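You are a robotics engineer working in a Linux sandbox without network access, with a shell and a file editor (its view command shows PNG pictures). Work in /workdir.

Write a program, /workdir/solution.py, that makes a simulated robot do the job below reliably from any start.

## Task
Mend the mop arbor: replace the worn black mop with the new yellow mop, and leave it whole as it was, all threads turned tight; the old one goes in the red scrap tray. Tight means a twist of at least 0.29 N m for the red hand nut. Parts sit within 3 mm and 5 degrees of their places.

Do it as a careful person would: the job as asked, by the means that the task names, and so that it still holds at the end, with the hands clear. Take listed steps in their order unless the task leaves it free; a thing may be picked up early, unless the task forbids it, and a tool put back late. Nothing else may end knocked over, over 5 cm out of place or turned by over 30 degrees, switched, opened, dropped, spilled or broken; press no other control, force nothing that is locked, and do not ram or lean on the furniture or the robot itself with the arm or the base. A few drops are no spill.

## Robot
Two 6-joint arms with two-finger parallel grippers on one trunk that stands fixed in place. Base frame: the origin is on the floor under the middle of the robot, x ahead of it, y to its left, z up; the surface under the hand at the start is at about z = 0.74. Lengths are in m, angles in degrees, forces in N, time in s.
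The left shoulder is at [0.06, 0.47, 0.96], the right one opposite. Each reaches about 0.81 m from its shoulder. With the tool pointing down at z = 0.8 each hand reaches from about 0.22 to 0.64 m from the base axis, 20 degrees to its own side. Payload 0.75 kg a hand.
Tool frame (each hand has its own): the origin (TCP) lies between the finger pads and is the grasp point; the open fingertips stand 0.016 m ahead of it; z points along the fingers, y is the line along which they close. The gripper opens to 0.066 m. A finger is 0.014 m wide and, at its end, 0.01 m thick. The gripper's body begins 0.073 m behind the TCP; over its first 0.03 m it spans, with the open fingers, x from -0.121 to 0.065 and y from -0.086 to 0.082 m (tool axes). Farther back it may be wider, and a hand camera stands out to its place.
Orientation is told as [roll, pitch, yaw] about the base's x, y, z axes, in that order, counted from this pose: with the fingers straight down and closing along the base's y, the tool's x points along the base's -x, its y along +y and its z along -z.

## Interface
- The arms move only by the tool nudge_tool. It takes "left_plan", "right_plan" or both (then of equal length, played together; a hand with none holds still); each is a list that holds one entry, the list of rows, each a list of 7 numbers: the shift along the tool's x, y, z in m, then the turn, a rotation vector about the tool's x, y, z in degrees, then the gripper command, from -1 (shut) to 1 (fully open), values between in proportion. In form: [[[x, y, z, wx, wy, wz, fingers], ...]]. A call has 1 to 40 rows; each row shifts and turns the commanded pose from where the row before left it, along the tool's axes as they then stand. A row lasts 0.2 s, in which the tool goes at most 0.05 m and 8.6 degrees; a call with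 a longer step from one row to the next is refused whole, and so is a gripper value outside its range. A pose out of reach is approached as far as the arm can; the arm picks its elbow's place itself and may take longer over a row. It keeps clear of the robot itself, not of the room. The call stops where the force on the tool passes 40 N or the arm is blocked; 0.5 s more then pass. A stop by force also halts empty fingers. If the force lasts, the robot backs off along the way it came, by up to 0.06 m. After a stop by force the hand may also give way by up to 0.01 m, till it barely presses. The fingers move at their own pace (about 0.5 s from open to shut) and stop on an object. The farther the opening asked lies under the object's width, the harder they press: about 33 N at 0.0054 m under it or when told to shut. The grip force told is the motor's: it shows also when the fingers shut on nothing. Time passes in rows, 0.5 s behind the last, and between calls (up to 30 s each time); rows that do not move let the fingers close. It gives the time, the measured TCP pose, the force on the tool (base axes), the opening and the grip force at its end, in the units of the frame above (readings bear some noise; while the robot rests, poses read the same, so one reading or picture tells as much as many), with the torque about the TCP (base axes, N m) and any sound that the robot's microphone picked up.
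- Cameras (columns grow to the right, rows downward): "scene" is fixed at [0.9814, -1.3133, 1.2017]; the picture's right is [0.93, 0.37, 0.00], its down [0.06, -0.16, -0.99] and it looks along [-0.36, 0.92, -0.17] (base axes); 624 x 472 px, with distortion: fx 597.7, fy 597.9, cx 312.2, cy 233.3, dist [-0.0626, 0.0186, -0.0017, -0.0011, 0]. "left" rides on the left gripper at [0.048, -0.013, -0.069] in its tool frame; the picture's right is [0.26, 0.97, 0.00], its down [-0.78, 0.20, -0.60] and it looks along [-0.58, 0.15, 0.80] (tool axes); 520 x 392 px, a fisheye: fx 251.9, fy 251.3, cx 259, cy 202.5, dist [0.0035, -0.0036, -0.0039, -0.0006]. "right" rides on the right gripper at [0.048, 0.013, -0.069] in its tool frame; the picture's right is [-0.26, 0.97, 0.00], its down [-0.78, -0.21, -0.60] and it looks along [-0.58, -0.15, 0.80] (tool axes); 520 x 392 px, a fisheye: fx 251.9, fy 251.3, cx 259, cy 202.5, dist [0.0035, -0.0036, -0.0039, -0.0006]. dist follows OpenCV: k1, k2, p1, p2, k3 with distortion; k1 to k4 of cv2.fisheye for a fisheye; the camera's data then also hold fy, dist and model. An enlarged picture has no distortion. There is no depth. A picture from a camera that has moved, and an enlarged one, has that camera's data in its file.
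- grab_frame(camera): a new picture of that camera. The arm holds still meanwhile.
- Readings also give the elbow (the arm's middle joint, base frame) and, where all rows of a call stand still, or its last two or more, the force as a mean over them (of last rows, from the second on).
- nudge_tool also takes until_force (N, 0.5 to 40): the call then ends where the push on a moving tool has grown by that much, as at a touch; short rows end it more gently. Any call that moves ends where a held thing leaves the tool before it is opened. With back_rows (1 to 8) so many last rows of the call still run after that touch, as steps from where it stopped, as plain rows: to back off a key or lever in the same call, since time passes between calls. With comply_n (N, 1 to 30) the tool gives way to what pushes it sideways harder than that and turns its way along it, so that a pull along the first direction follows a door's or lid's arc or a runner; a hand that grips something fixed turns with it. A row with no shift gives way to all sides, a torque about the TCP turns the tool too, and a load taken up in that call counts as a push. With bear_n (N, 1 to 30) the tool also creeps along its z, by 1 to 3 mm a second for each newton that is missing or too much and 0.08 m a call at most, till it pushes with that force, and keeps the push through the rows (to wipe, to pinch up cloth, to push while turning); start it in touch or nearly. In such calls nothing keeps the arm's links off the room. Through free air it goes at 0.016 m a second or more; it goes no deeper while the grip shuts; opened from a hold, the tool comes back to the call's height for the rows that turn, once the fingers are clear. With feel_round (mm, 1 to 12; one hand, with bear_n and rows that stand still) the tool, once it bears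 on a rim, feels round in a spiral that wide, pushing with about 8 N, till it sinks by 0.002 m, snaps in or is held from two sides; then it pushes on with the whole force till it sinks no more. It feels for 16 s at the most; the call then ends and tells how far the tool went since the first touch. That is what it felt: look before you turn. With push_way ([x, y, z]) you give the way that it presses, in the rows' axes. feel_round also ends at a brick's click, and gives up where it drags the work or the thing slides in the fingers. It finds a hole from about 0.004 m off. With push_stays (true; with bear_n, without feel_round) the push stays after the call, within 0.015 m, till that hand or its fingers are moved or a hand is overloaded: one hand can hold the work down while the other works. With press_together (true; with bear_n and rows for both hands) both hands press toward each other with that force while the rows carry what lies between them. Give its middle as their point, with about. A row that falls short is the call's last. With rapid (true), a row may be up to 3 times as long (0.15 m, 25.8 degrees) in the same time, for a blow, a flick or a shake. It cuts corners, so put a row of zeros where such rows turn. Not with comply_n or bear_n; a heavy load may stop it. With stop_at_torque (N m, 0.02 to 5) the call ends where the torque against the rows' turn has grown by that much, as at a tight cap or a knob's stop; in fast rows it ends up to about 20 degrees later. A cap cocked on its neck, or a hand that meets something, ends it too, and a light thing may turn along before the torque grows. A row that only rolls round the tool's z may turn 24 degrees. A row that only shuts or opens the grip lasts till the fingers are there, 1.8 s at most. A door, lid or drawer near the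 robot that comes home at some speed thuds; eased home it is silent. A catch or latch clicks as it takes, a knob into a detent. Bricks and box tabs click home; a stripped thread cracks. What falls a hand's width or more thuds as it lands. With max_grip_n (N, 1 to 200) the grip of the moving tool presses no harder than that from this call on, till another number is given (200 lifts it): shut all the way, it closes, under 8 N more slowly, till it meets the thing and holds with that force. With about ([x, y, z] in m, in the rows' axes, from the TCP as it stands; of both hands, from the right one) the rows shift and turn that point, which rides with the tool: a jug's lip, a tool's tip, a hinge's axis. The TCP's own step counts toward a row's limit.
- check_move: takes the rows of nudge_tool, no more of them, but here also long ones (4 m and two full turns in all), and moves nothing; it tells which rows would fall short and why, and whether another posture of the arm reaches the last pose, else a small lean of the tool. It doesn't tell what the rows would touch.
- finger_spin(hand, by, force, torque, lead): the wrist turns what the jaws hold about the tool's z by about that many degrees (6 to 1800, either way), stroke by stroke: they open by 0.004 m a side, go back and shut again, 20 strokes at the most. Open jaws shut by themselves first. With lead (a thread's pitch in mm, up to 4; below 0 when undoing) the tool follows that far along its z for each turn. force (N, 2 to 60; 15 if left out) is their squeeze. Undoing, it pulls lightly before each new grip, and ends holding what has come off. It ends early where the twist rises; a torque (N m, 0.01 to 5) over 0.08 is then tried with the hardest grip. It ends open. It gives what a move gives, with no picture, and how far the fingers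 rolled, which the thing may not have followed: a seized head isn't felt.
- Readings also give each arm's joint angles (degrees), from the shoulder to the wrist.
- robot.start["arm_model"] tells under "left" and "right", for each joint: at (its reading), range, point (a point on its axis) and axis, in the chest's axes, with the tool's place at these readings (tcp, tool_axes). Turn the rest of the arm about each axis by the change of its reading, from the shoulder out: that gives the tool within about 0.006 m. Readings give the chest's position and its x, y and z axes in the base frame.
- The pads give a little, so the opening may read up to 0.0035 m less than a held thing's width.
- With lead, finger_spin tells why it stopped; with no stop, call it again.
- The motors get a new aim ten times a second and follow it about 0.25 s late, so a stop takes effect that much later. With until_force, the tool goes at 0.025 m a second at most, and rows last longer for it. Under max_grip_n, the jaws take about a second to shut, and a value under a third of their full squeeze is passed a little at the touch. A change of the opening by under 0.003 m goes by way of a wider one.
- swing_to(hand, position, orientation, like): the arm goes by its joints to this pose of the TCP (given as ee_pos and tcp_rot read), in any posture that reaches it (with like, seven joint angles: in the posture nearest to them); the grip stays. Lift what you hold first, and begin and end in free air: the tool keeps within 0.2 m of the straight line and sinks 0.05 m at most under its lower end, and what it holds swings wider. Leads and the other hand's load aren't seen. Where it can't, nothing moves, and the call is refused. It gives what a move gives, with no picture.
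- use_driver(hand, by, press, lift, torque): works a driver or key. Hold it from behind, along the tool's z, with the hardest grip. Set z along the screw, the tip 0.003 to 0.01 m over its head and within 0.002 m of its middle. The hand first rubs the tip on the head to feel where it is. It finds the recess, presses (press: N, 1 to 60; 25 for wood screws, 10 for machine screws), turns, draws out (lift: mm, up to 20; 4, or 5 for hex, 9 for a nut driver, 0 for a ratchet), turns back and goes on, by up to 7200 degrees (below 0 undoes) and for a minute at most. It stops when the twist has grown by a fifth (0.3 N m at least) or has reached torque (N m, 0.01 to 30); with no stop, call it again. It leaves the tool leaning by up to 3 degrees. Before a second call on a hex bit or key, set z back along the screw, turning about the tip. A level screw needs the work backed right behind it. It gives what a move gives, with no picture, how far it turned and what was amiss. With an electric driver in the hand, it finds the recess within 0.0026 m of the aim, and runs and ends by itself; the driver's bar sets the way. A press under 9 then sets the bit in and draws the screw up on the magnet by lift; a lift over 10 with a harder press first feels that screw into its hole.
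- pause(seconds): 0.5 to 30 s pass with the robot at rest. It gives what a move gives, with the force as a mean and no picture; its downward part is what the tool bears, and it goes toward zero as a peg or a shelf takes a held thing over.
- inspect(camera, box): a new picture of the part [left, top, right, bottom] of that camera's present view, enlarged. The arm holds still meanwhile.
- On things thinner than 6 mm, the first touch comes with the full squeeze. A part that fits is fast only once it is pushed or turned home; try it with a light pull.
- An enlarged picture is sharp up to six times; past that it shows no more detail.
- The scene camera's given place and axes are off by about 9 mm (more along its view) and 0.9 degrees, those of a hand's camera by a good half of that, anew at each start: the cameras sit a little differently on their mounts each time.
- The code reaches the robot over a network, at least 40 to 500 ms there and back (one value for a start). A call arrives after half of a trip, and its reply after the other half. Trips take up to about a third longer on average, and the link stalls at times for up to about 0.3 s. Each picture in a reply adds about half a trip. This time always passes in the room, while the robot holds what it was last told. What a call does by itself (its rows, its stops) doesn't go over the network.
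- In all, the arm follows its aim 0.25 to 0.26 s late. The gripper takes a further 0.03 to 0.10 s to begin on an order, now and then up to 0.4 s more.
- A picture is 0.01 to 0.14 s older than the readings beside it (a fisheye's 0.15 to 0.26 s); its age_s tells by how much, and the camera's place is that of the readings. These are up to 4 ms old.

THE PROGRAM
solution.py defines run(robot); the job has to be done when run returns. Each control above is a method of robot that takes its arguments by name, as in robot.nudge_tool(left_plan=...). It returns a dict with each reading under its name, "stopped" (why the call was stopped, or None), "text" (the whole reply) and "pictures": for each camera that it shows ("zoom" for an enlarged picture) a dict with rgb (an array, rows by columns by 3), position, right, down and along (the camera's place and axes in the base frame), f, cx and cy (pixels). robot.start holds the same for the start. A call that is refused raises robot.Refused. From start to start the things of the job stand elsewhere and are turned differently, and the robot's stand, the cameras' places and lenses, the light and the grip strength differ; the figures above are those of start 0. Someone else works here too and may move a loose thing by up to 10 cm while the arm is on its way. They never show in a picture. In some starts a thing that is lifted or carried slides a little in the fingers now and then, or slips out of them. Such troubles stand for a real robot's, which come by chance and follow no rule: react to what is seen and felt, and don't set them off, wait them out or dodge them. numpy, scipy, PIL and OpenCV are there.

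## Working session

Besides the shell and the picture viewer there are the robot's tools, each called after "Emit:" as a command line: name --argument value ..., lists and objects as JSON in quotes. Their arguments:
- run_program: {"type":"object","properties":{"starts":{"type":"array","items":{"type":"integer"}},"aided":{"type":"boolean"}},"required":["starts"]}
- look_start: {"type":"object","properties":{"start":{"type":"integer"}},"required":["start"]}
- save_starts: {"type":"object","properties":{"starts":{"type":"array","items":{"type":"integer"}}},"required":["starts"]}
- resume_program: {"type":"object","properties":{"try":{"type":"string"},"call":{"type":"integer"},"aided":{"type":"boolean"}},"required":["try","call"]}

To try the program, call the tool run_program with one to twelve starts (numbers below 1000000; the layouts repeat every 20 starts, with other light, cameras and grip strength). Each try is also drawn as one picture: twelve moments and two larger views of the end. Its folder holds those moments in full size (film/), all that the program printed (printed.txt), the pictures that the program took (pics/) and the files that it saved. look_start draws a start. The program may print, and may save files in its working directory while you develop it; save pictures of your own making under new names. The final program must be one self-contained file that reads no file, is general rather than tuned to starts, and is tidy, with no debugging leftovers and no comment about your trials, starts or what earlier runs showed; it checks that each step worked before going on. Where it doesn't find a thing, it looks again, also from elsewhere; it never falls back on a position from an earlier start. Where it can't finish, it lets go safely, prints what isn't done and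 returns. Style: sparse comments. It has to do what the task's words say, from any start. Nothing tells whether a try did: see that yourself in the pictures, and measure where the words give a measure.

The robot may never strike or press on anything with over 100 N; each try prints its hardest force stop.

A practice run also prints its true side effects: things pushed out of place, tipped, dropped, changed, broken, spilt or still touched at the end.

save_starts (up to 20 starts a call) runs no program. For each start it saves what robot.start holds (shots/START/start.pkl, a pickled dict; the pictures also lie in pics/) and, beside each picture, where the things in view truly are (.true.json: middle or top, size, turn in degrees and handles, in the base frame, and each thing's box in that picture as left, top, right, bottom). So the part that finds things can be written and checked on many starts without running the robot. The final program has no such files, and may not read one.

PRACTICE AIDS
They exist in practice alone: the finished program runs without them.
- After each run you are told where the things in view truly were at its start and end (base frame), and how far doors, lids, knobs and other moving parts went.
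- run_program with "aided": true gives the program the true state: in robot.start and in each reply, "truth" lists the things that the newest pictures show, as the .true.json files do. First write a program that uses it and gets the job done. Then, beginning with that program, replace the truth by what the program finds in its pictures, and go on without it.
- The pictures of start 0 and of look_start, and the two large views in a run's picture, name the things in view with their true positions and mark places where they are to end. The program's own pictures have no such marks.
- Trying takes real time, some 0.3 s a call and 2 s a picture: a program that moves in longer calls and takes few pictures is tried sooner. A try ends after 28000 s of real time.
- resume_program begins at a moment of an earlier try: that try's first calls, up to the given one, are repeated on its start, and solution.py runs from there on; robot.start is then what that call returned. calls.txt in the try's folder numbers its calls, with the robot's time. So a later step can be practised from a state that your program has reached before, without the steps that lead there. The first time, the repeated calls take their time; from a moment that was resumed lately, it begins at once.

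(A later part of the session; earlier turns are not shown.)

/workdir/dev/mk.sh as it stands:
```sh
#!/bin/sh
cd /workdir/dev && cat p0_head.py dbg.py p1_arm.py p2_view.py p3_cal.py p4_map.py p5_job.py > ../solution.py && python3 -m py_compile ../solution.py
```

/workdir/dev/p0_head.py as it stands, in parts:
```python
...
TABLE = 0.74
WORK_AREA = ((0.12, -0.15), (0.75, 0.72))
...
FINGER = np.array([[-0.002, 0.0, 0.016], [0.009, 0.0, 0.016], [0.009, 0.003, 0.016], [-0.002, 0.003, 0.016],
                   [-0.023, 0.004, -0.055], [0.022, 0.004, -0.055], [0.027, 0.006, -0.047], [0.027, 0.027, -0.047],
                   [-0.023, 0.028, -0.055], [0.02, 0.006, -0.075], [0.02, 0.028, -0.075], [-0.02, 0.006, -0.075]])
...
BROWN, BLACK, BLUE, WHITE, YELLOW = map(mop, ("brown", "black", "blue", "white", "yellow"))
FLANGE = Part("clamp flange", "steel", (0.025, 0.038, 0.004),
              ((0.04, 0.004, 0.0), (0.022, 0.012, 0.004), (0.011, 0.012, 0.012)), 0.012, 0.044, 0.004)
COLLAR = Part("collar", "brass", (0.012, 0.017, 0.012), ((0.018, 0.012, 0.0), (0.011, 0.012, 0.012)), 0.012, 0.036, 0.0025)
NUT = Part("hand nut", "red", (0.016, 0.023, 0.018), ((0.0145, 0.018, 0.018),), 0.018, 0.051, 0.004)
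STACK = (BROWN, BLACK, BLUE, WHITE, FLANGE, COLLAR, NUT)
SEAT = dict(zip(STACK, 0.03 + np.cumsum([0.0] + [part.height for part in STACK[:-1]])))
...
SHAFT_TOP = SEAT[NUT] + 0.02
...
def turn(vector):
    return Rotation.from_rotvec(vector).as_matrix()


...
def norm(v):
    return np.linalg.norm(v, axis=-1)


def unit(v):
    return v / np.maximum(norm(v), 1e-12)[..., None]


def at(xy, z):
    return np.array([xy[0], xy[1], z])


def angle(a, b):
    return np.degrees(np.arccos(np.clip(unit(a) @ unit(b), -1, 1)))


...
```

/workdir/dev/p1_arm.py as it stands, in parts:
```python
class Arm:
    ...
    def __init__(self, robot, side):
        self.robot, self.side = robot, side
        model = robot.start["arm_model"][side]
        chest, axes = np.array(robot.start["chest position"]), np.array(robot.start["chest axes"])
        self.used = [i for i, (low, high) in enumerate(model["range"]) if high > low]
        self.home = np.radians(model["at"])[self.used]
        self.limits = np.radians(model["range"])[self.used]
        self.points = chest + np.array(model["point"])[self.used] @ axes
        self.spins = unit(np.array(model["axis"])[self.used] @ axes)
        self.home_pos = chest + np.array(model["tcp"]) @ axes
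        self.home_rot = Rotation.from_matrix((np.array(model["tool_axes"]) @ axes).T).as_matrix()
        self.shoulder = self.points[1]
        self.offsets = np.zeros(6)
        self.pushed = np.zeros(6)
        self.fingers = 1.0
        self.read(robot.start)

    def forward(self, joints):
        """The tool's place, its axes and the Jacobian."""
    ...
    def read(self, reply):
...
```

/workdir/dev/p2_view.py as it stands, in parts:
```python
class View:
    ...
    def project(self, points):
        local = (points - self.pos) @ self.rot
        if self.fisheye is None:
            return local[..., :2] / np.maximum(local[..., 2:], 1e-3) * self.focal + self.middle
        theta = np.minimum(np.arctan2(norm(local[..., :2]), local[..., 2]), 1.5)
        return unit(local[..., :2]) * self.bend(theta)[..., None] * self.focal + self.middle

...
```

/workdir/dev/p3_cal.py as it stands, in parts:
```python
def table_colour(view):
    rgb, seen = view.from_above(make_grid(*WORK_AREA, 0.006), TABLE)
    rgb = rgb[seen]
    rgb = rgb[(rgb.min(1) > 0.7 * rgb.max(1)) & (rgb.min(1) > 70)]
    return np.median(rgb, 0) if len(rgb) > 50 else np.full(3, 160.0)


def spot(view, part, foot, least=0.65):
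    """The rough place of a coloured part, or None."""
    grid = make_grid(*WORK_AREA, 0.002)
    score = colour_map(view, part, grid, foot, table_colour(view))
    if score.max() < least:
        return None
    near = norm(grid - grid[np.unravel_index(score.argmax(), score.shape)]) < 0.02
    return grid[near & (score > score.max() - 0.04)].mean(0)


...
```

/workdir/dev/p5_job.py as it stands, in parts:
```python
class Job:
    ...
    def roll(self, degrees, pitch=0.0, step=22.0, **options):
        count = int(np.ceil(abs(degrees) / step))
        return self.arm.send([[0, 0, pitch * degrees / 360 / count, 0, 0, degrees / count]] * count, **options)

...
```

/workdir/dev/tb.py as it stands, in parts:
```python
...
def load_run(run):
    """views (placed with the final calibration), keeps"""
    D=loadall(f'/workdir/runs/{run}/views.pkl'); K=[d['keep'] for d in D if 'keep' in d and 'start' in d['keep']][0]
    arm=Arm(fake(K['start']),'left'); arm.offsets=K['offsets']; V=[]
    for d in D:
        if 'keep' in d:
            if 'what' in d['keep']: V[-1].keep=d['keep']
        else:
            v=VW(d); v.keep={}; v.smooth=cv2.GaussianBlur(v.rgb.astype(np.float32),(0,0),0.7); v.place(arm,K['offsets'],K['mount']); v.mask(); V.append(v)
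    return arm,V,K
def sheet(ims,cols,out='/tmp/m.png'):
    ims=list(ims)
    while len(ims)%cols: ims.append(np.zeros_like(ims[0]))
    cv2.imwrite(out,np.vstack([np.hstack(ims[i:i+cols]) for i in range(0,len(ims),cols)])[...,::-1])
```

View /tmp/m.png

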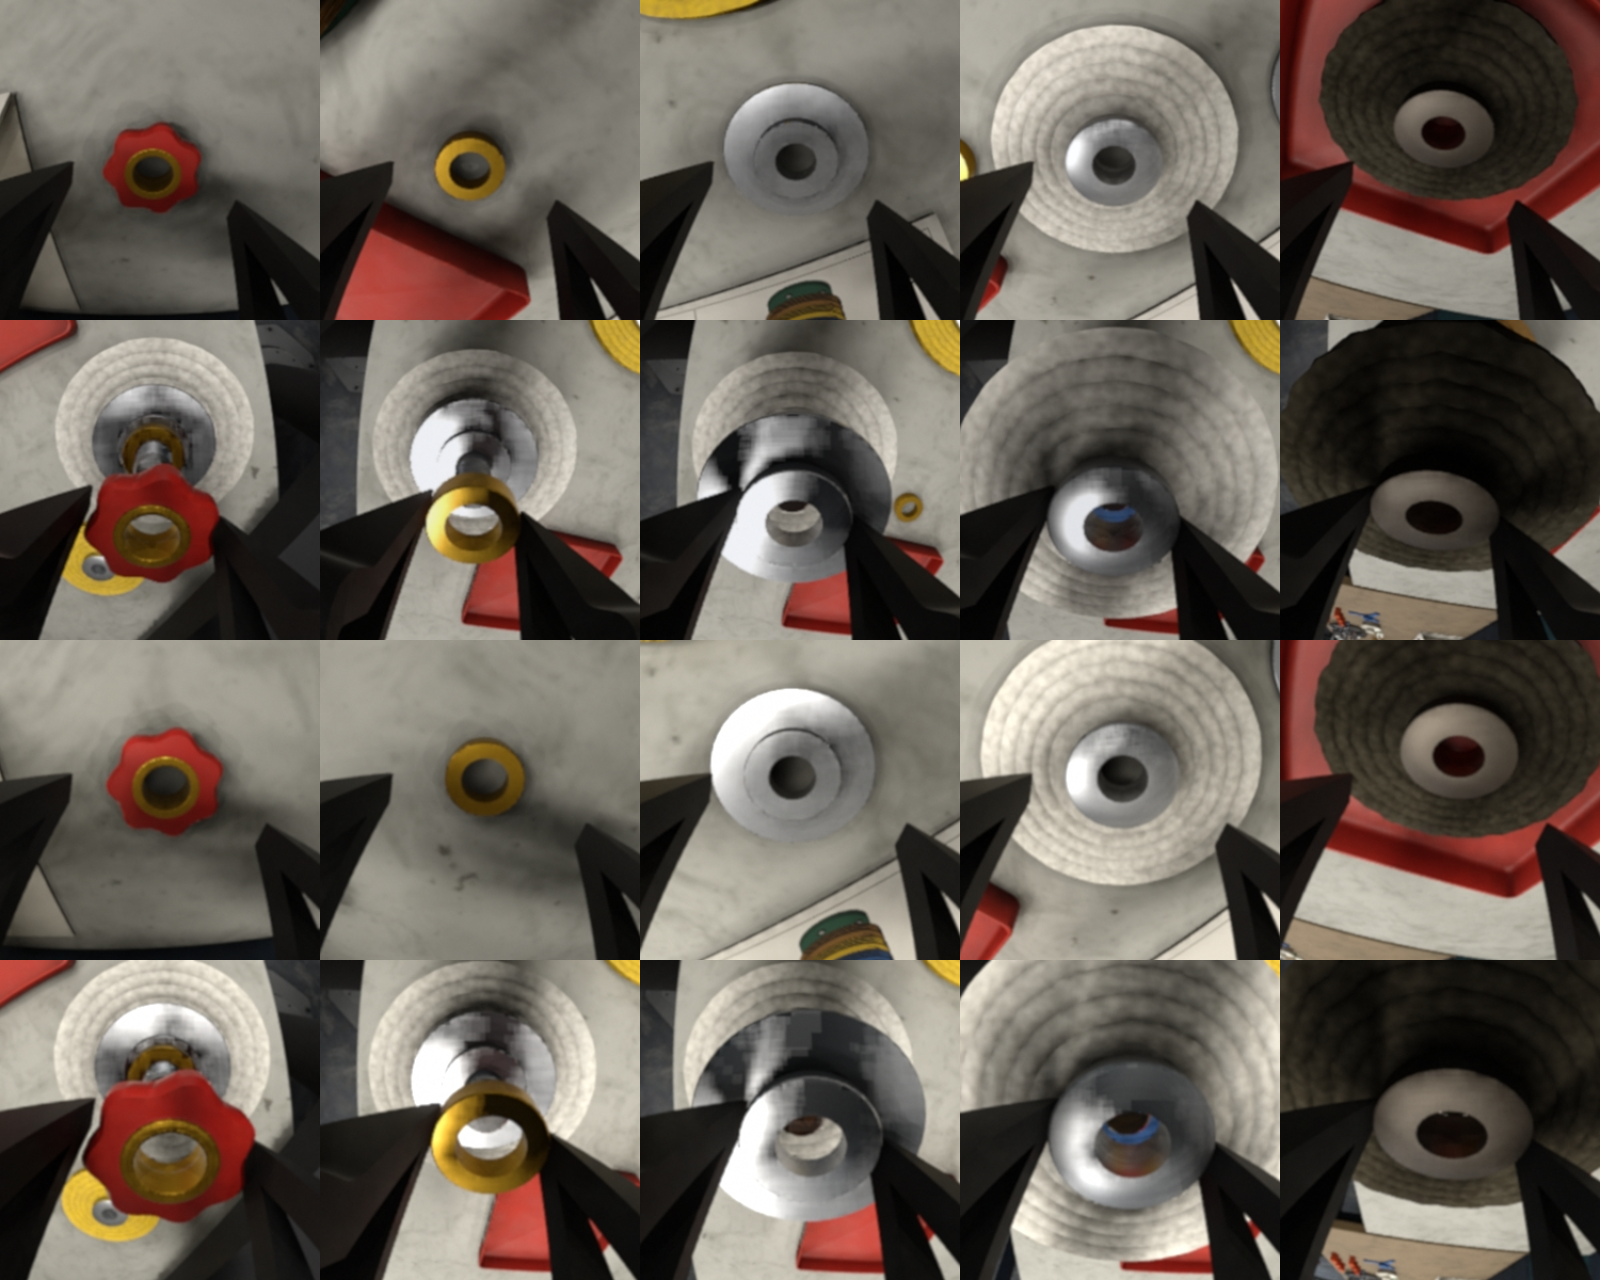

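```bash
cd /workdir/dev && cat > t7.py <<'E'
from tb import *
ims=[]
def crops(run,name,cond,n):
    arm,V,K=load_run(run); off=np.r_[K['axis'],K['table']]-np.r_[[t for t in V[0].truth if 'nut' in t['name']][0]['centre'][:2],0.74]
    c=[]
    for i,v in enumerate(V):
        for t in v.truth:
            if name in t['name'] and cond(t):
                P=np.array(t['centre'])+off; px=v.project(P)
                if 30<px[0]<490 and 30<px[1]<360 and v.clear[int(px[1]),int(px[0])]: c.append((norm(P-v.pos),i,px,t))
    for d,i,px,t in sorted(c,key=lambda x:x[0])[:n]:
        h=int(0.06*252/d); print(run,i,round(d,3),t['centre'],t['tilt'])
        ims.append(cv2.resize(cv2.getRectSubPix(V[i].rgb,(2*h,2*h),tuple(map(float,px))),(320,320),interpolation=cv2.INTER_CUBIC))
crops('014_start4','nut',lambda t:t['tilt']>90,5)
crops('014_start0','flange',lambda t:t['tilt']>20,3)
crops('014_start6','white',lambda t:t['tilt']>5,2)
sheet(ims,5)
E
OMP_NUM_THREADS=1 python3 t7.py
```

```text
014_start4 61 0.076 [0.398, 0.415, 0.749] 180
014_start4 62 0.102 [0.395, 0.412, 0.749] 180
014_start4 22 0.104 [0.4, 0.416, 0.749] 180
014_start4 23 0.117 [0.398, 0.415, 0.749] 180
014_start4 60 0.122 [0.398, 0.415, 0.749] 180
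014_start0 65 0.092 [0.354, 0.117, 0.896] 71
014_start0 66 0.118 [0.356, 0.119, 0.897] 68
014_start6 57 0.103 [0.435, 0.227, 0.924] 7
014_start6 56 0.103 [0.434, 0.226, 0.932] 6
```

View /tmp/m.png

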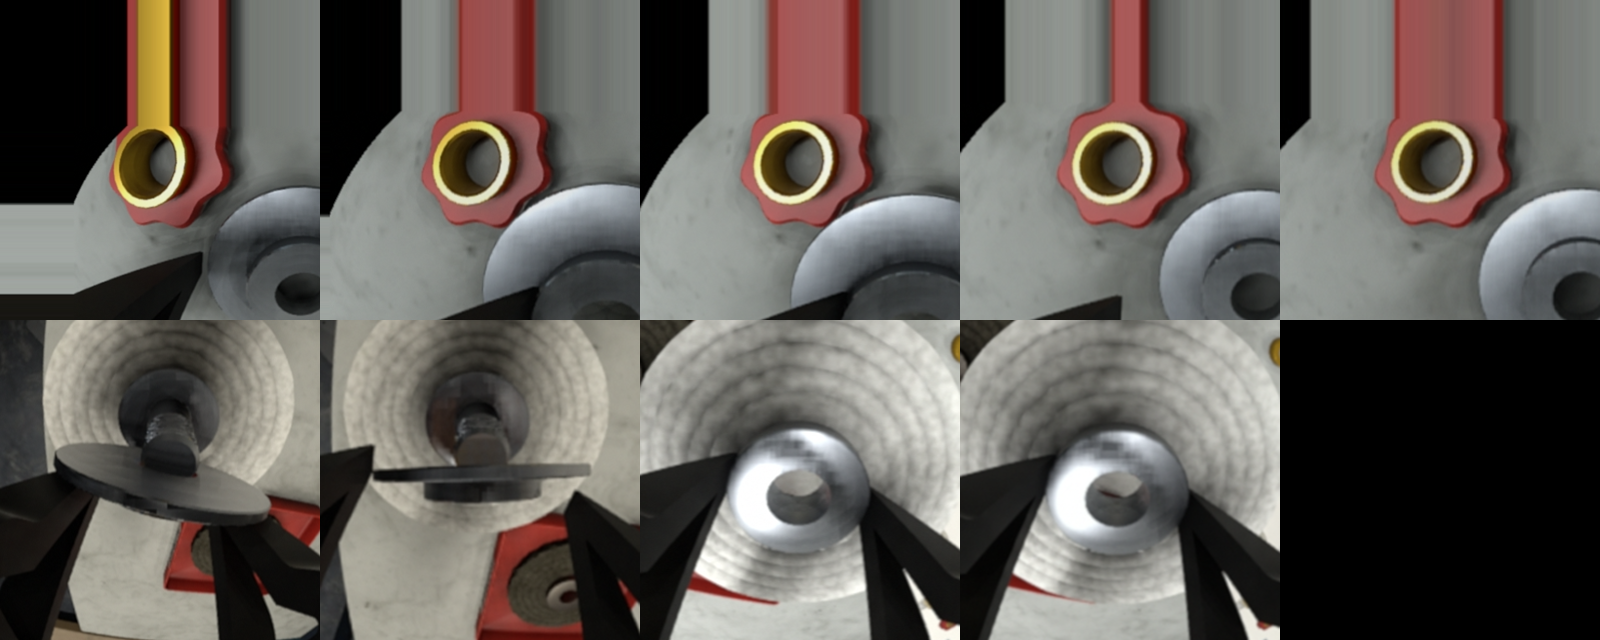

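```bash
cd /workdir/dev && cat > p2_view.py <<'E'
class View:
    """A picture of the hand camera, with the arm's joint angles when it was taken."""

    def __init__(self, picture, arm):
        self.rgb, self.joints, self.gap = picture["rgb"], arm.joints.copy(), arm.gap
        self.focal = np.array([picture["f"], picture["fy"]])
        self.middle = np.array([picture["cx"], picture["cy"]])
        self.fisheye = picture["dist"]
        axes = np.stack([picture["right"], picture["down"], picture["along"]], 1)
        self.mount_pos = arm.read_rot.T @ (picture["position"] - arm.read_pos)
        self.mount_rot = arm.read_rot.T @ Rotation.from_matrix(axes).as_matrix()
        self.prepare()

    def prepare(self):
        self.smooth = cv2.GaussianBlur(self.rgb.astype(np.float32), (0, 0), 0.7)
        light = np.log(self.smooth + 20)
        dx, dy = cv2.Sobel(light, -1, 1, 0), cv2.Sobel(light, -1, 0, 1)
        strength = (dx * dx + dy * dy).sum(2) + 0.3
        self.edges = np.dstack([(dx * dx - dy * dy).sum(2) / strength, 2 * (dx * dy).sum(2) / strength])

    def place(self, arm, offsets, mount):
        self.tool_pos, self.tool_rot, _ = arm.forward(self.joints + offsets)
        self.pos = self.tool_pos + self.tool_rot @ (self.mount_pos + mount[:3])
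        self.rot = self.tool_rot @ turn(mount[3:]) @ self.mount_rot

    def mask(self, margin=3, hidden=()):
        """Marks the pixels that show neither a finger, the lens's border nor the hull of the hidden points."""
        clear = np.zeros(self.rgb.shape[:2], np.float32)
        clear[2:-2, 2:-2] = 1
        rows, columns = np.indices(clear.shape)
        clear[np.hypot(columns - self.middle[0], rows - self.middle[1]) > 0.485 * clear.shape[1]] = 0
        fingers = [((FINGER + [0, self.gap / 2, 0]) * [1, side, 1]) @ self.tool_rot.T + self.tool_pos for side in (1, -1)]
        for corners in fingers + list(hidden):
            edges = corners[:, None, None] + (corners[None, :, None] - corners[:, None, None]) * np.linspace(0, 1, 6)[:, None]
            cv2.fillConvexPoly(clear, cv2.convexHull(self.project(edges.reshape(-1, 3)).astype(np.int32)), 0)
        self.clear = cv2.erode(clear, np.ones((2 * margin + 1, 2 * margin + 1)))

    def bend(self, theta):
        square = theta * theta
        k1, k2, k3, k4 = self.fisheye
        return theta * (1 + square * (k1 + square * (k2 + square * (k3 + square * k4))))

    def project(self, points):
        local = (points - self.pos) @ self.rot
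        aside = np.hypot(local[..., 0], local[..., 1]) + 1e-9
        theta = np.minimum(np.arctan2(aside, local[..., 2]), 1.5)
        return local[..., :2] * (self.bend(theta) / aside)[..., None] * self.focal + self.middle

    def sight(self, pixels):
        """Directions in the camera's own axes."""
        flat = (pixels - self.middle) / self.focal
        theta = bent = np.minimum(norm(flat), 1.3)
        for _ in range(5):
            theta = theta + bent - self.bend(theta)
        return np.concatenate([unit(flat) * np.sin(theta)[..., None], np.cos(theta)[..., None]], -1)

    def sample(self, pixels, image=None):
        pixels = pixels.astype(np.float32)
        return (cv2.remap(self.smooth if image is None else image, pixels, None, cv2.INTER_LINEAR),
                cv2.remap(self.clear, pixels, None, cv2.INTER_LINEAR) > 0.99)

    def from_above(self, grid, z):
        """The picture laid out on a level plane, and which of its cells are seen."""
        return self.sample(self.project(np.dstack([grid, np.full(grid.shape[:2], z)])))


def make_grid(low, high, cell):
    return np.stack(np.meshgrid(np.arange(low[0], high[0], cell), np.arange(low[1], high[1], cell), indexing="ij"), -1)


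def table_colour(view):
    rgb, seen = view.from_above(make_grid(*WORK_AREA, 0.006), TABLE)
    rgb = rgb[seen]
    rgb = rgb[(rgb.min(1) > 0.7 * rgb.max(1)) & (rgb.min(1) > 70)]
    return np.median(rgb, 0) if len(rgb) > 50 else np.full(3, 160.0)


def colour_share(rgb, colour):
    """How well each pixel has that colour, from 0 to 1. The table's colour is (1, 1, 1)."""
    r, g, b = np.moveaxis(rgb + 0.02, -1, 0)
    top, low = np.maximum(np.maximum(r, g), b), np.minimum(np.minimum(r, g), b)

    def over(value, limit, width):
        return np.clip((value - limit) / width + 0.5, 0, 1)

    if colour == "red":
        return over(1 - g / r, 0.25, 0.2) * over(b / g, 0.68, 0.2) * over(r, 0.3, 0.1)
    if colour == "yellow":
        return over(1 - b / g, 0.35, 0.2) * over(g / r, 0.7, 0.08) * over(r, 0.5, 0.2)
    if colour == "brass":
        return over(1 - b / g, 0.2, 0.2) * over(g / r, 0.55, 0.1) * over(r / g, 0.97, 0.05)
    if colour == "brown":
        return over(1 - b / g, 0.3, 0.2) * over(r / g, 1.4, 0.15) * over(r, 0.25, 0.1)
    if colour == "blue":
        return over(1 - r / b, 0.35, 0.2) * over(b, 0.3, 0.1)
    if colour == "black":
        return over(-top, -0.4, 0.15) * over(low / top, 0.5, 0.2)
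    grey = over(low / top, 0.7, 0.15)
    return grey * over(low, 0.6, 0.2) if colour == "white" else grey


def ring_kernel(inner, outer, cell):
    reach = int(outer / cell) + 2
    offsets = np.stack(np.mgrid[-reach:reach + 1, -reach:reach + 1], -1) * cell
    r = norm(offsets)
    kernel = np.clip(np.minimum(r - inner, outer - r) / cell + 0.5, 0, 1)
    return (kernel / kernel.sum()).astype(np.float32), np.arctan2(offsets[..., 1], offsets[..., 0]).astype(np.float32)


def spread(image, kernel):
    return cv2.filter2D(image.astype(np.float32), -1, kernel, borderType=cv2.BORDER_CONSTANT)


def colour_map(view, part, grid, foot):
    """How much each cell looks like the middle of a ring of the part's colour."""
    cell = grid[1, 0, 0] - grid[0, 0, 0]
    inner, outer, level = part.band
    rgb, seen = view.from_above(grid, foot + level)
    share = colour_share(rgb / table_colour(view), part.colour) * seen

    def mean(low, high, least):
        kernel = ring_kernel(low, high, cell)[0]
        return spread(share, kernel) / np.maximum(spread(seen, kernel), least)

    score = mean(inner, outer, 0.6)
    if part.colour not in ("white", "steel"):
        score -= 2 * mean(part.radius * 1.25, part.radius * 1.25 + 0.012, 0.2) + mean(-1, inner * 0.5, 0.2)
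    return score


def rim_map(view, part, grid, foot):
    """How much each cell looks like the middle of the part's rims."""
    cell = grid[1, 0, 0] - grid[0, 0, 0]
    score = 0
    for radius, level, _ in part.rims:
        rgb, seen = view.from_above(grid, foot + level)
        seen = cv2.erode(seen.astype(np.float32), np.ones((3, 3)))
        rgb = np.log(rgb + 20)
        dx, dy = cv2.Sobel(rgb, -1, 0, 1), cv2.Sobel(rgb, -1, 1, 0)
        strength = (dx * dx + dy * dy).sum(2) + 0.25
        kernel, way = ring_kernel(radius - cell, radius + cell, cell)
        along = spread(seen * (dx * dx - dy * dy).sum(2) / strength, kernel * np.cos(2 * way))
        across = spread(seen * 2 * (dx * dy).sum(2) / strength, kernel * np.sin(2 * way))
        score = score + (along + across) / np.maximum(spread(seen, kernel), 0.5)
    return score / len(part.rims)


def ring(up, count):
    """Directions all round one axis, or round each of several."""
    turns = np.linspace(0, 2 * np.pi, count, endpoint=False)[:, None]
    first = unit(np.cross([0.01, 1.0, 0.0], up))
    return np.cos(turns) * first[..., None, :] + np.sin(turns) * np.cross(up, first)[..., None, :]


def rim_pixels(view, foot, up, rim, count):
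    """The outline of a rim in the picture: its pixels, their normals and their heights on the part."""
    radius, top, bottom = rim
    out, foot, up = ring(up, count), foot[..., None, :], up[..., None, :]
    level = np.where((out * (view.pos - foot)).sum(-1) > radius, bottom, top)
    points = foot + radius * out + level[..., None] * up
    pixels = view.project(points)
    tangent = unit(view.project(points + 1e-4 * np.roll(out, -count // 4, -2)) - pixels)
    return pixels, tangent[..., ::-1] * [1, -1], level


def rim_support(view, part, feet, ups, blur):
    """For each of many poses, how well the picture's edges run along the part's rims."""
    edges, score = cv2.GaussianBlur(view.edges, (0, 0), blur), 0
    for rim in part.rims:
        pixels, normals, _ = rim_pixels(view, feet, ups, rim, 28)
        found, seen = view.sample(pixels, edges)
        x, y = normals[..., 0], normals[..., 1]
        score = score + (seen * (found[..., 0] * (x * x - y * y) + found[..., 1] * 2 * x * y)).sum(1) / (seen.sum(1) + 6)
    return score / len(part.rims)


def rim_edges(view, part, foot, up, reach):
    """The edges near the part's rims: sight lines, each with its rim's radius and height. Also how many were sought."""
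    found, total = [], 0
    width = np.clip(reach * view.focal[0] / norm(foot - view.pos), 2.0, 14.0)
    steps = np.arange(-width - 1, width + 1.01, 0.5)
    for rim in part.rims:
        pixels, normals, level = rim_pixels(view, foot, up, rim, 72)
        profile, seen = view.sample(pixels[:, None] + steps[:, None] * normals[:, None])
        slope = norm(profile[:, 2:] - profile[:, :-2])
        peak = slope[:, 1:-1].argmax(1) + 1
        before, top, after = (slope[np.arange(len(peak)), peak + i] for i in (-1, 0, 1))
        shift = steps[peak + 1] + 0.25 * (before - after) / np.minimum(before - 2 * top + after, -1e-3)
        good = seen.all(1) & (top > 2.5) & (top >= before) & (top >= after)
        total += seen.all(1).sum()
        sight = view.sight(pixels + shift[:, None] * normals)
        found.append(np.c_[sight, np.full(len(level), rim[0]), level][good])
    return np.vstack(found), total


def rim_misses(view, edges, foot, up):
    """How far each sight line passes from its rim, in pixels."""
    lines = edges[:, :3] @ view.rot.T
    fall = lines @ up
    far = ((foot - view.pos) @ up + edges[:, 4]) / fall
    out = view.pos + far[:, None] * lines - foot - edges[:, 4:5] * up
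    slant = np.hypot(1, (unit(out) * lines).sum(1) / fall)
    return (norm(out) - edges[:, 3]) / (far * slant) * view.focal[0]


@dataclass
class Pose:
    foot: np.ndarray
    up: np.ndarray
    share: float = 0.0

    @property
    def good(self):
        return self.share > 0.5


def fit_part(view, part, foot, up=Z, reach=0.003, rise=0.002, tilt=1e-4):
    """Fits the part's rims to the picture; rise and tilt say how far its height and axis may be off."""
    basis = np.vstack([ring(up, 4)[:2], up])

    def pose(x):
        axis = unit(up + tilt * x[3:] @ basis[:2])
        return foot + part.height * (up - axis) + (x[:3] * [0.01, 0.01, rise]) @ basis, axis

    x = np.zeros(5)
    for width in sorted({reach, max(reach / 2, 0.0008), 0.0008, 0.0005}, reverse=True):
        edges, total = rim_edges(view, part, *pose(x), width)
        if len(edges) < 12:
            return Pose(foot, up)
        x = least_squares(lambda v: np.r_[rim_misses(view, edges, *pose(v)), np.repeat(v, 8) * 0.25], x,
                          loss="cauchy", f_scale=0.5 if width < reach else 1.5, max_nfev=25).x
    limit = max(0.8, 0.0004 * view.focal[0] / norm(foot - view.pos))
    count = (abs(rim_misses(view, edges, *pose(x))) < limit).sum()
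    return Pose(*pose(x), count / max(total, 30 * len(part.rims)))


def locate(view, part, guess, aside, rise, tilt, count=1200):
    """Searches round a guessed pose. The limits are in metres and degrees."""
    random = np.random.default_rng(0)
    basis = np.vstack([ring(guess.up, 4)[:2], guess.up])
    top = guess.foot + part.height * guess.up
    sight = unit(top - view.pos)
    # Height is sought along the line of sight, where it changes the picture least.
    ways = np.vstack([basis[:2], sight / min(sight @ guess.up, -0.3)])
    limits = np.array([aside, aside, rise, np.radians(tilt), np.radians(tilt)])

    def poses(x):
        ups = unit(guess.up + x[..., 3:] @ basis[:2])
        return top + x[..., :3] @ ways - part.height * ups, ups

    pixel = norm(top - view.pos) / view.focal[0]
    x = random.uniform(-1, 1, (2 * count, 5)) * limits
    x[:count // 2] *= 0.35
    for blur, scatter in ((2.2, 0.22), (1.5, 0.12), (1.0, 0.06), (0.7, 0.03), (0.5, 0)):
        score = rim_support(view, part, *poses(x), blur) - 0.01 * ((x / limits) ** 2).sum(1)
        best = x[np.argsort(-score)[:24]]
        jitter = scatter * limits
        jitter[:2] = np.minimum(jitter[:2], blur * pixel)
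        x = np.repeat(best, count // 48, 0) + random.normal(size=(count // 48 * 24, 5)) * jitter
    return fit_part(view, part, *poses(best[0]), 0.001, rise / 2, np.radians(tilt) / 2)
E
python3 - <<'E'
s=open('p3_cal.py').read()
a=s.index('def table_colour'); b=s.index('def spot')
s=s[:a]+s[b:]
s=s.replace('colour_map(view, part, grid, foot, table_colour(view))','colour_map(view, part, grid, foot)')
open('p3_cal.py','w').write(s)
s=open('p0_head.py').read()
s=s.replace('((0.0145, 0.018, 0.018),)','((0.0145, 0.018, 0.018), (0.011, 0.018, 0.018))')
open('p0_head.py','w').write(s)
s=open('tb.py').read()
s=s.replace("v.smooth=cv2.GaussianBlur(v.rgb.astype(np.float32),(0,0),0.7);","v.prepare();")
s+='''
PARTS={p.name:p for p in (BLACK,BLUE,WHITE,YELLOW,FLANGE,COLLAR,NUT)}
def truth_map(V,K):
    T={t['name']:np.array(t['centre']) for v in V[:9] for t in v.truth}
    a,y=T['red hand nut'][:2],T['new yellow mop'][:2]; d0=y-a; d1=K['new']-K['axis']
    R=turn(Z*(np.arctan2(d1[1],d1[0])-np.arctan2(d0[1],d0[0])))
    return lambda p: R@(np.array(p)-at(a,0.74))+at(K['axis'],K['table'])
def truth_of(v,part):
    t=[t for t in v.truth if all(w in t['name'] for w in part.name.split())]
    return t[0] if t else None
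def draw(v,part,p,size=320,col=(0,255,0)):
    c=v.project(p.foot+part.height/2*p.up); h=int(min(200,1.35*part.radius*v.focal[0]/norm(p.foot-v.pos)))
    im=cv2.resize(cv2.getRectSubPix(v.rgb,(2*h,2*h),tuple(map(float,c))),(size,size),interpolation=cv2.INTER_CUBIC)
    for rim in part.rims:
        for q in rim_pixels(v,p.foot,p.up,rim,36)[0]:
            q=(q-c)*size/(2*h)+size/2-0.5; cv2.circle(im,(int(round(q[0])),int(round(q[1]))),1,col,-1)
    cv2.putText(im,'%.2f'%p.share,(3,14),0,0.5,(255,0,255),1); return im
'''
open('tb.py','w').write(s)
E
cat > t8.py <<'E'
from tb import *
import time,collections
res=collections.defaultdict(list); ims=[]; rng=np.random.default_rng(1); T=0;N=0
for run in sys.argv[1:]:
    arm,V,K=load_run(run); M=truth_map(V,K)
    for i,v in enumerate(V):
        k=v.keep
        if not k: continue
        part=PARTS[k['part']]; t=truth_of(v,part)
        if t is None or t['tilt']>12: continue
        c=M(t['centre']); foot=c-part.height/2*Z
        if norm(foot[:2]-v.tool_pos[:2])>0.03 or foot[2]<v.tool_pos[2]-0.16: continue
        what=k['what']; onarb=norm(foot[:2]-K['axis'])<0.004 and foot[2]<K['table']+SHAFT_TOP-0.015
        if onarb:
            top=foot[2]+part.height
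            if top<K['table']+SHAFT_TOP: v.mask(3,[np.vstack([at(K['axis'],z)+0.0105*ring(Z,8) for z in (top,K['table']+SHAFT_TOP)])])
            if abs(foot[2]-K['table']-SEAT[part])>0.004 or (part in (BLACK,BLUE,WHITE,FLANGE) and run[-1] in '126'): continue
        t0=time.time()
        if what=='held': g=Pose(foot+rng.normal(size=3)*[0.002,0.002,0.002],unit(Z+np.r_[rng.normal(size=2)*0.05,0])); p=locate(v,part,g,0.007,0.006,10)
        else: g=Pose(foot+rng.normal(size=3)*[0.003,0.003,0.001],Z); p=locate(v,part,g,0.01,0.004,3)
        T+=time.time()-t0;N+=1
        e=(p.foot+part.height/2*p.up-c)*1000
        res[(what+('A' if onarb else ''),part.name)].append(np.r_[e,angle(p.up,Z)-t['tilt'],p.share])
        if (p.share<0.55 or norm(e[:2])>3.5 or abs(e[2])>4) and len(ims)<20: ims.append(draw(v,part,p)); print(len(ims),run,i,what,part.name,e.round(1),round(p.share,2))
for k in sorted(res):
    a=np.array(res[k]); print(k,len(a),'mean',a.mean(0)[:4].round(1),'sd',a.std(0)[:4].round(1),'share min/med',a[:,4].min().round(2),np.median(a[:,4]).round(2))
print(T/N)
if ims: sheet(ims,5)
E
OMP_NUM_THREADS=1 python3 t8.py 013_start8 014_start{0,1,3,4,5,7} | sed 's/  */ /g'
```

```text
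1 013_start8 13 placed hand nut [ 0.5 -0.3 -5.8] 0.66
2 013_start8 14 hover collar [-5.5 3.9 -0.1] 0.4
3 013_start8 15 down collar [-2.8 3.8 -1. ] 0.51
4 013_start8 18 placed collar [-0.6 -0.3 -4.3] 0.9
5 013_start8 67 hover collar [-0.5 -0.3 -4.6] 0.94
6 013_start8 73 seated collar [-5.8 3.5 2.6] 0.49
7 013_start8 74 hover hand nut [-0.2 -0.7 -5. ] 0.76
8 013_start8 75 down hand nut [ 0.2 -0.7 -4.3] 0.62
9 014_start0 14 hover collar [-5.1 3.7 0.5] 0.36
10 014_start0 15 down collar [-6.4 4.5 4.2] 0.52
11 014_start0 18 placed collar [ 1.6 -0.3 -4.3] 0.78
12 014_start0 35 down black mop [ 0.4 -0.7 -1.2] 0.54
13 014_start0 67 hover collar [ 1.6 -0.4 -4.7] 0.78
14 014_start0 75 down hand nut [ 0.2 0.5 -0.7] 0.5
15 014_start1 14 hover collar [-5.8 2.8 4.1] 0.55
16 014_start1 15 down collar [-6.7 4.3 3.5] 0.43
17 014_start3 14 hover collar [-4.8 5.3 1. ] 0.35
18 014_start3 15 down collar [-5.7 2.6 -1.1] 0.47
19 014_start3 73 seated collar [-5.7 5.3 4. ] 0.37
20 014_start4 14 hover collar [-6.5 7.2 2.2] 0.39
('down', 'blue mop') 5 mean [-0.8 -0.2 0.1 0.4] sd [1.1 0.6 0.7 0.2] share min/med 0.87 0.93
('down', 'clamp flange') 7 mean [ 0.3 0.1 -1.7 0.5] sd [0.6 0.6 0.9 0.2] share min/med 0.72 0.76
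('down', 'collar') 7 mean [ 0.1 0.2 -1.7 1.6] sd [1.1 0.6 1. 0.5] share min/med 0.78 0.94
('down', 'hand nut') 6 mean [ 0.5 0.4 -1.9 1.5] sd [1. 0.8 1.5 0.6] share min/med 0.5 0.58
('down', 'white mop') 7 mean [-0.3 0.3 -0.4 0.3] sd [0.4 0.9 0.8 0.1] share min/med 0.81 0.87
('down', 'yellow mop') 7 mean [-0.4 -0.1 0.3 0.3] sd [0.3 0.5 0.3 0.2] share min/med 0.88 0.9
('downA', 'black mop') 6 mean [ 0.3 -0.5 -1.2 0.4] sd [0.3 0.4 0.2 0.2] share min/med 0.53 0.56
('downA', 'blue mop') 6 mean [ 0.3 0.2 -0.3 0.4] sd [0.4 0.5 0.2 0.3] share min/med 0.64 0.75
('downA', 'clamp flange') 6 mean [ 0.3 -0.1 -0.8 0.6] sd [0.3 0.3 0.3 0.2] share min/med 0.66 0.66
('downA', 'collar') 7 mean [-4.8 3.2 1.4 4.2] sd [2.6 1.4 2.3 2.7] share min/med 0.43 0.52
('downA', 'white mop') 6 mean [-0.3 0.4 -0.1 0.5] sd [0.4 0.4 0.1 0.3] share min/med 0.54 0.74
('held', 'black mop') 12 mean [ 0.6 0.2 -0.5 0.5] sd [0.6 0.9 2.2 1.8] share min/med 0.44 0.73
('held', 'blue mop') 24 mean [-0.1 -0. 0.1 0.2] sd [0.9 0.5 0.6 0.3] share min/med 0.76 0.86
('held', 'clamp flange') 27 mean [ 0.6 -0.1 -1. 0.4] sd [0.6 0.5 0.9 0.6] share min/med 0.67 0.76
('held', 'collar') 27 mean [ 0.6 -0.1 -1.3 0.8] sd [0.9 0.6 0.8 0.9] share min/med 0.85 0.96
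('held', 'hand nut') 25 mean [ 0.4 0.2 -1.3 0.9] sd [1. 0.9 1.2 1.1] share min/med 0.56 0.72
('held', 'white mop') 27 mean [-0.1 0.1 -0.2 0. ] sd [0.7 0.5 0.7 0.3] share min/med 0.73 0.82
('held', 'yellow mop') 14 mean [ 0.1 -0. 0.2 0.1] sd [0.7 0.3 0.3 0.4] share min/med 0.82 0.86
('hover', 'blue mop') 6 mean [-0.8 -0.2 0. 0.4] sd [0.9 0.6 0.6 0.2] share min/med 0.88 0.9
('hover', 'clamp flange') 7 mean [ 0.3 0. -2.4 0.9] sd [0.7 0.5 0.7 0.3] share min/med 0.69 0.77
('hover', 'collar') 7 mean [ 0.3 0.1 -3.1 1.8] sd [1. 0.7 1.2 0.5] share min/med 0.78 0.91
('hover', 'hand nut') 6 mean [ 0.4 0.2 -3.3 0.9] sd [0.9 0.8 1.1 0.3] share min/med 0.65 0.77
('hover', 'white mop') 7 mean [-0.2 0.2 -0.5 0.2] sd [0.4 0.8 0.8 0.1] share min/med 0.86 0.89
('hover', 'yellow mop') 7 mean [-0.3 -0.1 0.4 0.3] sd [0.3 0.4 0.3 0.1] share min/med 0.86 0.88
('hoverA', 'black mop') 6 mean [ 0.5 -0.1 -1.8 0.9] sd [1. 0.7 0.2 0.6] share min/med 0.55 0.59
('hoverA', 'blue mop') 6 mean [ 0.4 0.1 -0.4 0.7] sd [0.5 0.3 0.3 0.2] share min/med 0.76 0.8
('hoverA', 'clamp flange') 6 mean [ 0.8 -0.4 -0.9 2.2] sd [0.2 0.3 0.1 0.6] share min/med 0.62 0.64
('hoverA', 'collar') 7 mean [-3.9 4.1 0.5 2.9] sd [2.9 2.8 2.1 2.9] share min/med 0.35 0.39
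('hoverA', 'white mop') 6 mean [-0.4 0.4 -0.3 0.9] sd [0.2 0.3 0.3 0.4] share min/med 0.69 0.73
('placed', 'black mop') 6 mean [ 0. 0.3 -1.5 0.7] sd [0.6 0.9 0.9 0.3] share min/med 0.79 0.8
('placed', 'blue mop') 7 mean [-0.6 -0.1 0.3 0.4] sd [0.9 0.6 0.6 0.2] share min/med 0.87 0.89
('placed', 'clamp flange') 7 mean [ 0.4 0. -2.4 0.7] sd [0.6 0.7 0.7 0.4] share min/med 0.69 0.81
('placed', 'collar') 7 mean [ 0.4 0.1 -2.7 1.7] sd [1.1 0.6 1.3 0.5] share min/med 0.78 0.92
('placed', 'hand nut') 6 mean [ 0.8 0.4 -2.9 0.9] sd [0.7 0.9 1.4 0.2] share min/med 0.61 0.64
('placed', 'white mop') 7 mean [-0.3 0.2 -0.4 0.2] sd [0.4 0.8 0.8 0.1] share min/med 0.85 0.89
('seatedA', 'blue mop') 5 mean [ 0.6 -0.1 -0.5 1. ] sd [0.4 0.3 0.3 0.3] share min/med 0.81 0.84
('seatedA', 'clamp flange') 4 mean [ 1.1 0. -1.6 2.6] sd [0.5 0.3 0.5 0.4] share min/med 0.63 0.65
('seatedA', 'collar') 4 mean [-4.8 4.2 1.6 4.1] sd [1.4 1.3 2.2 2.3] share min/med 0.37 0.49
('seatedA', 'white mop') 5 mean [-0.1 0.6 -0.4 1.3] sd [0.4 0.3 0.2 0.3] share min/med 0.72 0.77
('seatedA', 'yellow mop') 6 mean [ 0.9 -0.1 -0.1 1.7] sd [0.4 0.3 0.4 0.5] share min/med 0.79 0.94
0.2394995563908627
```

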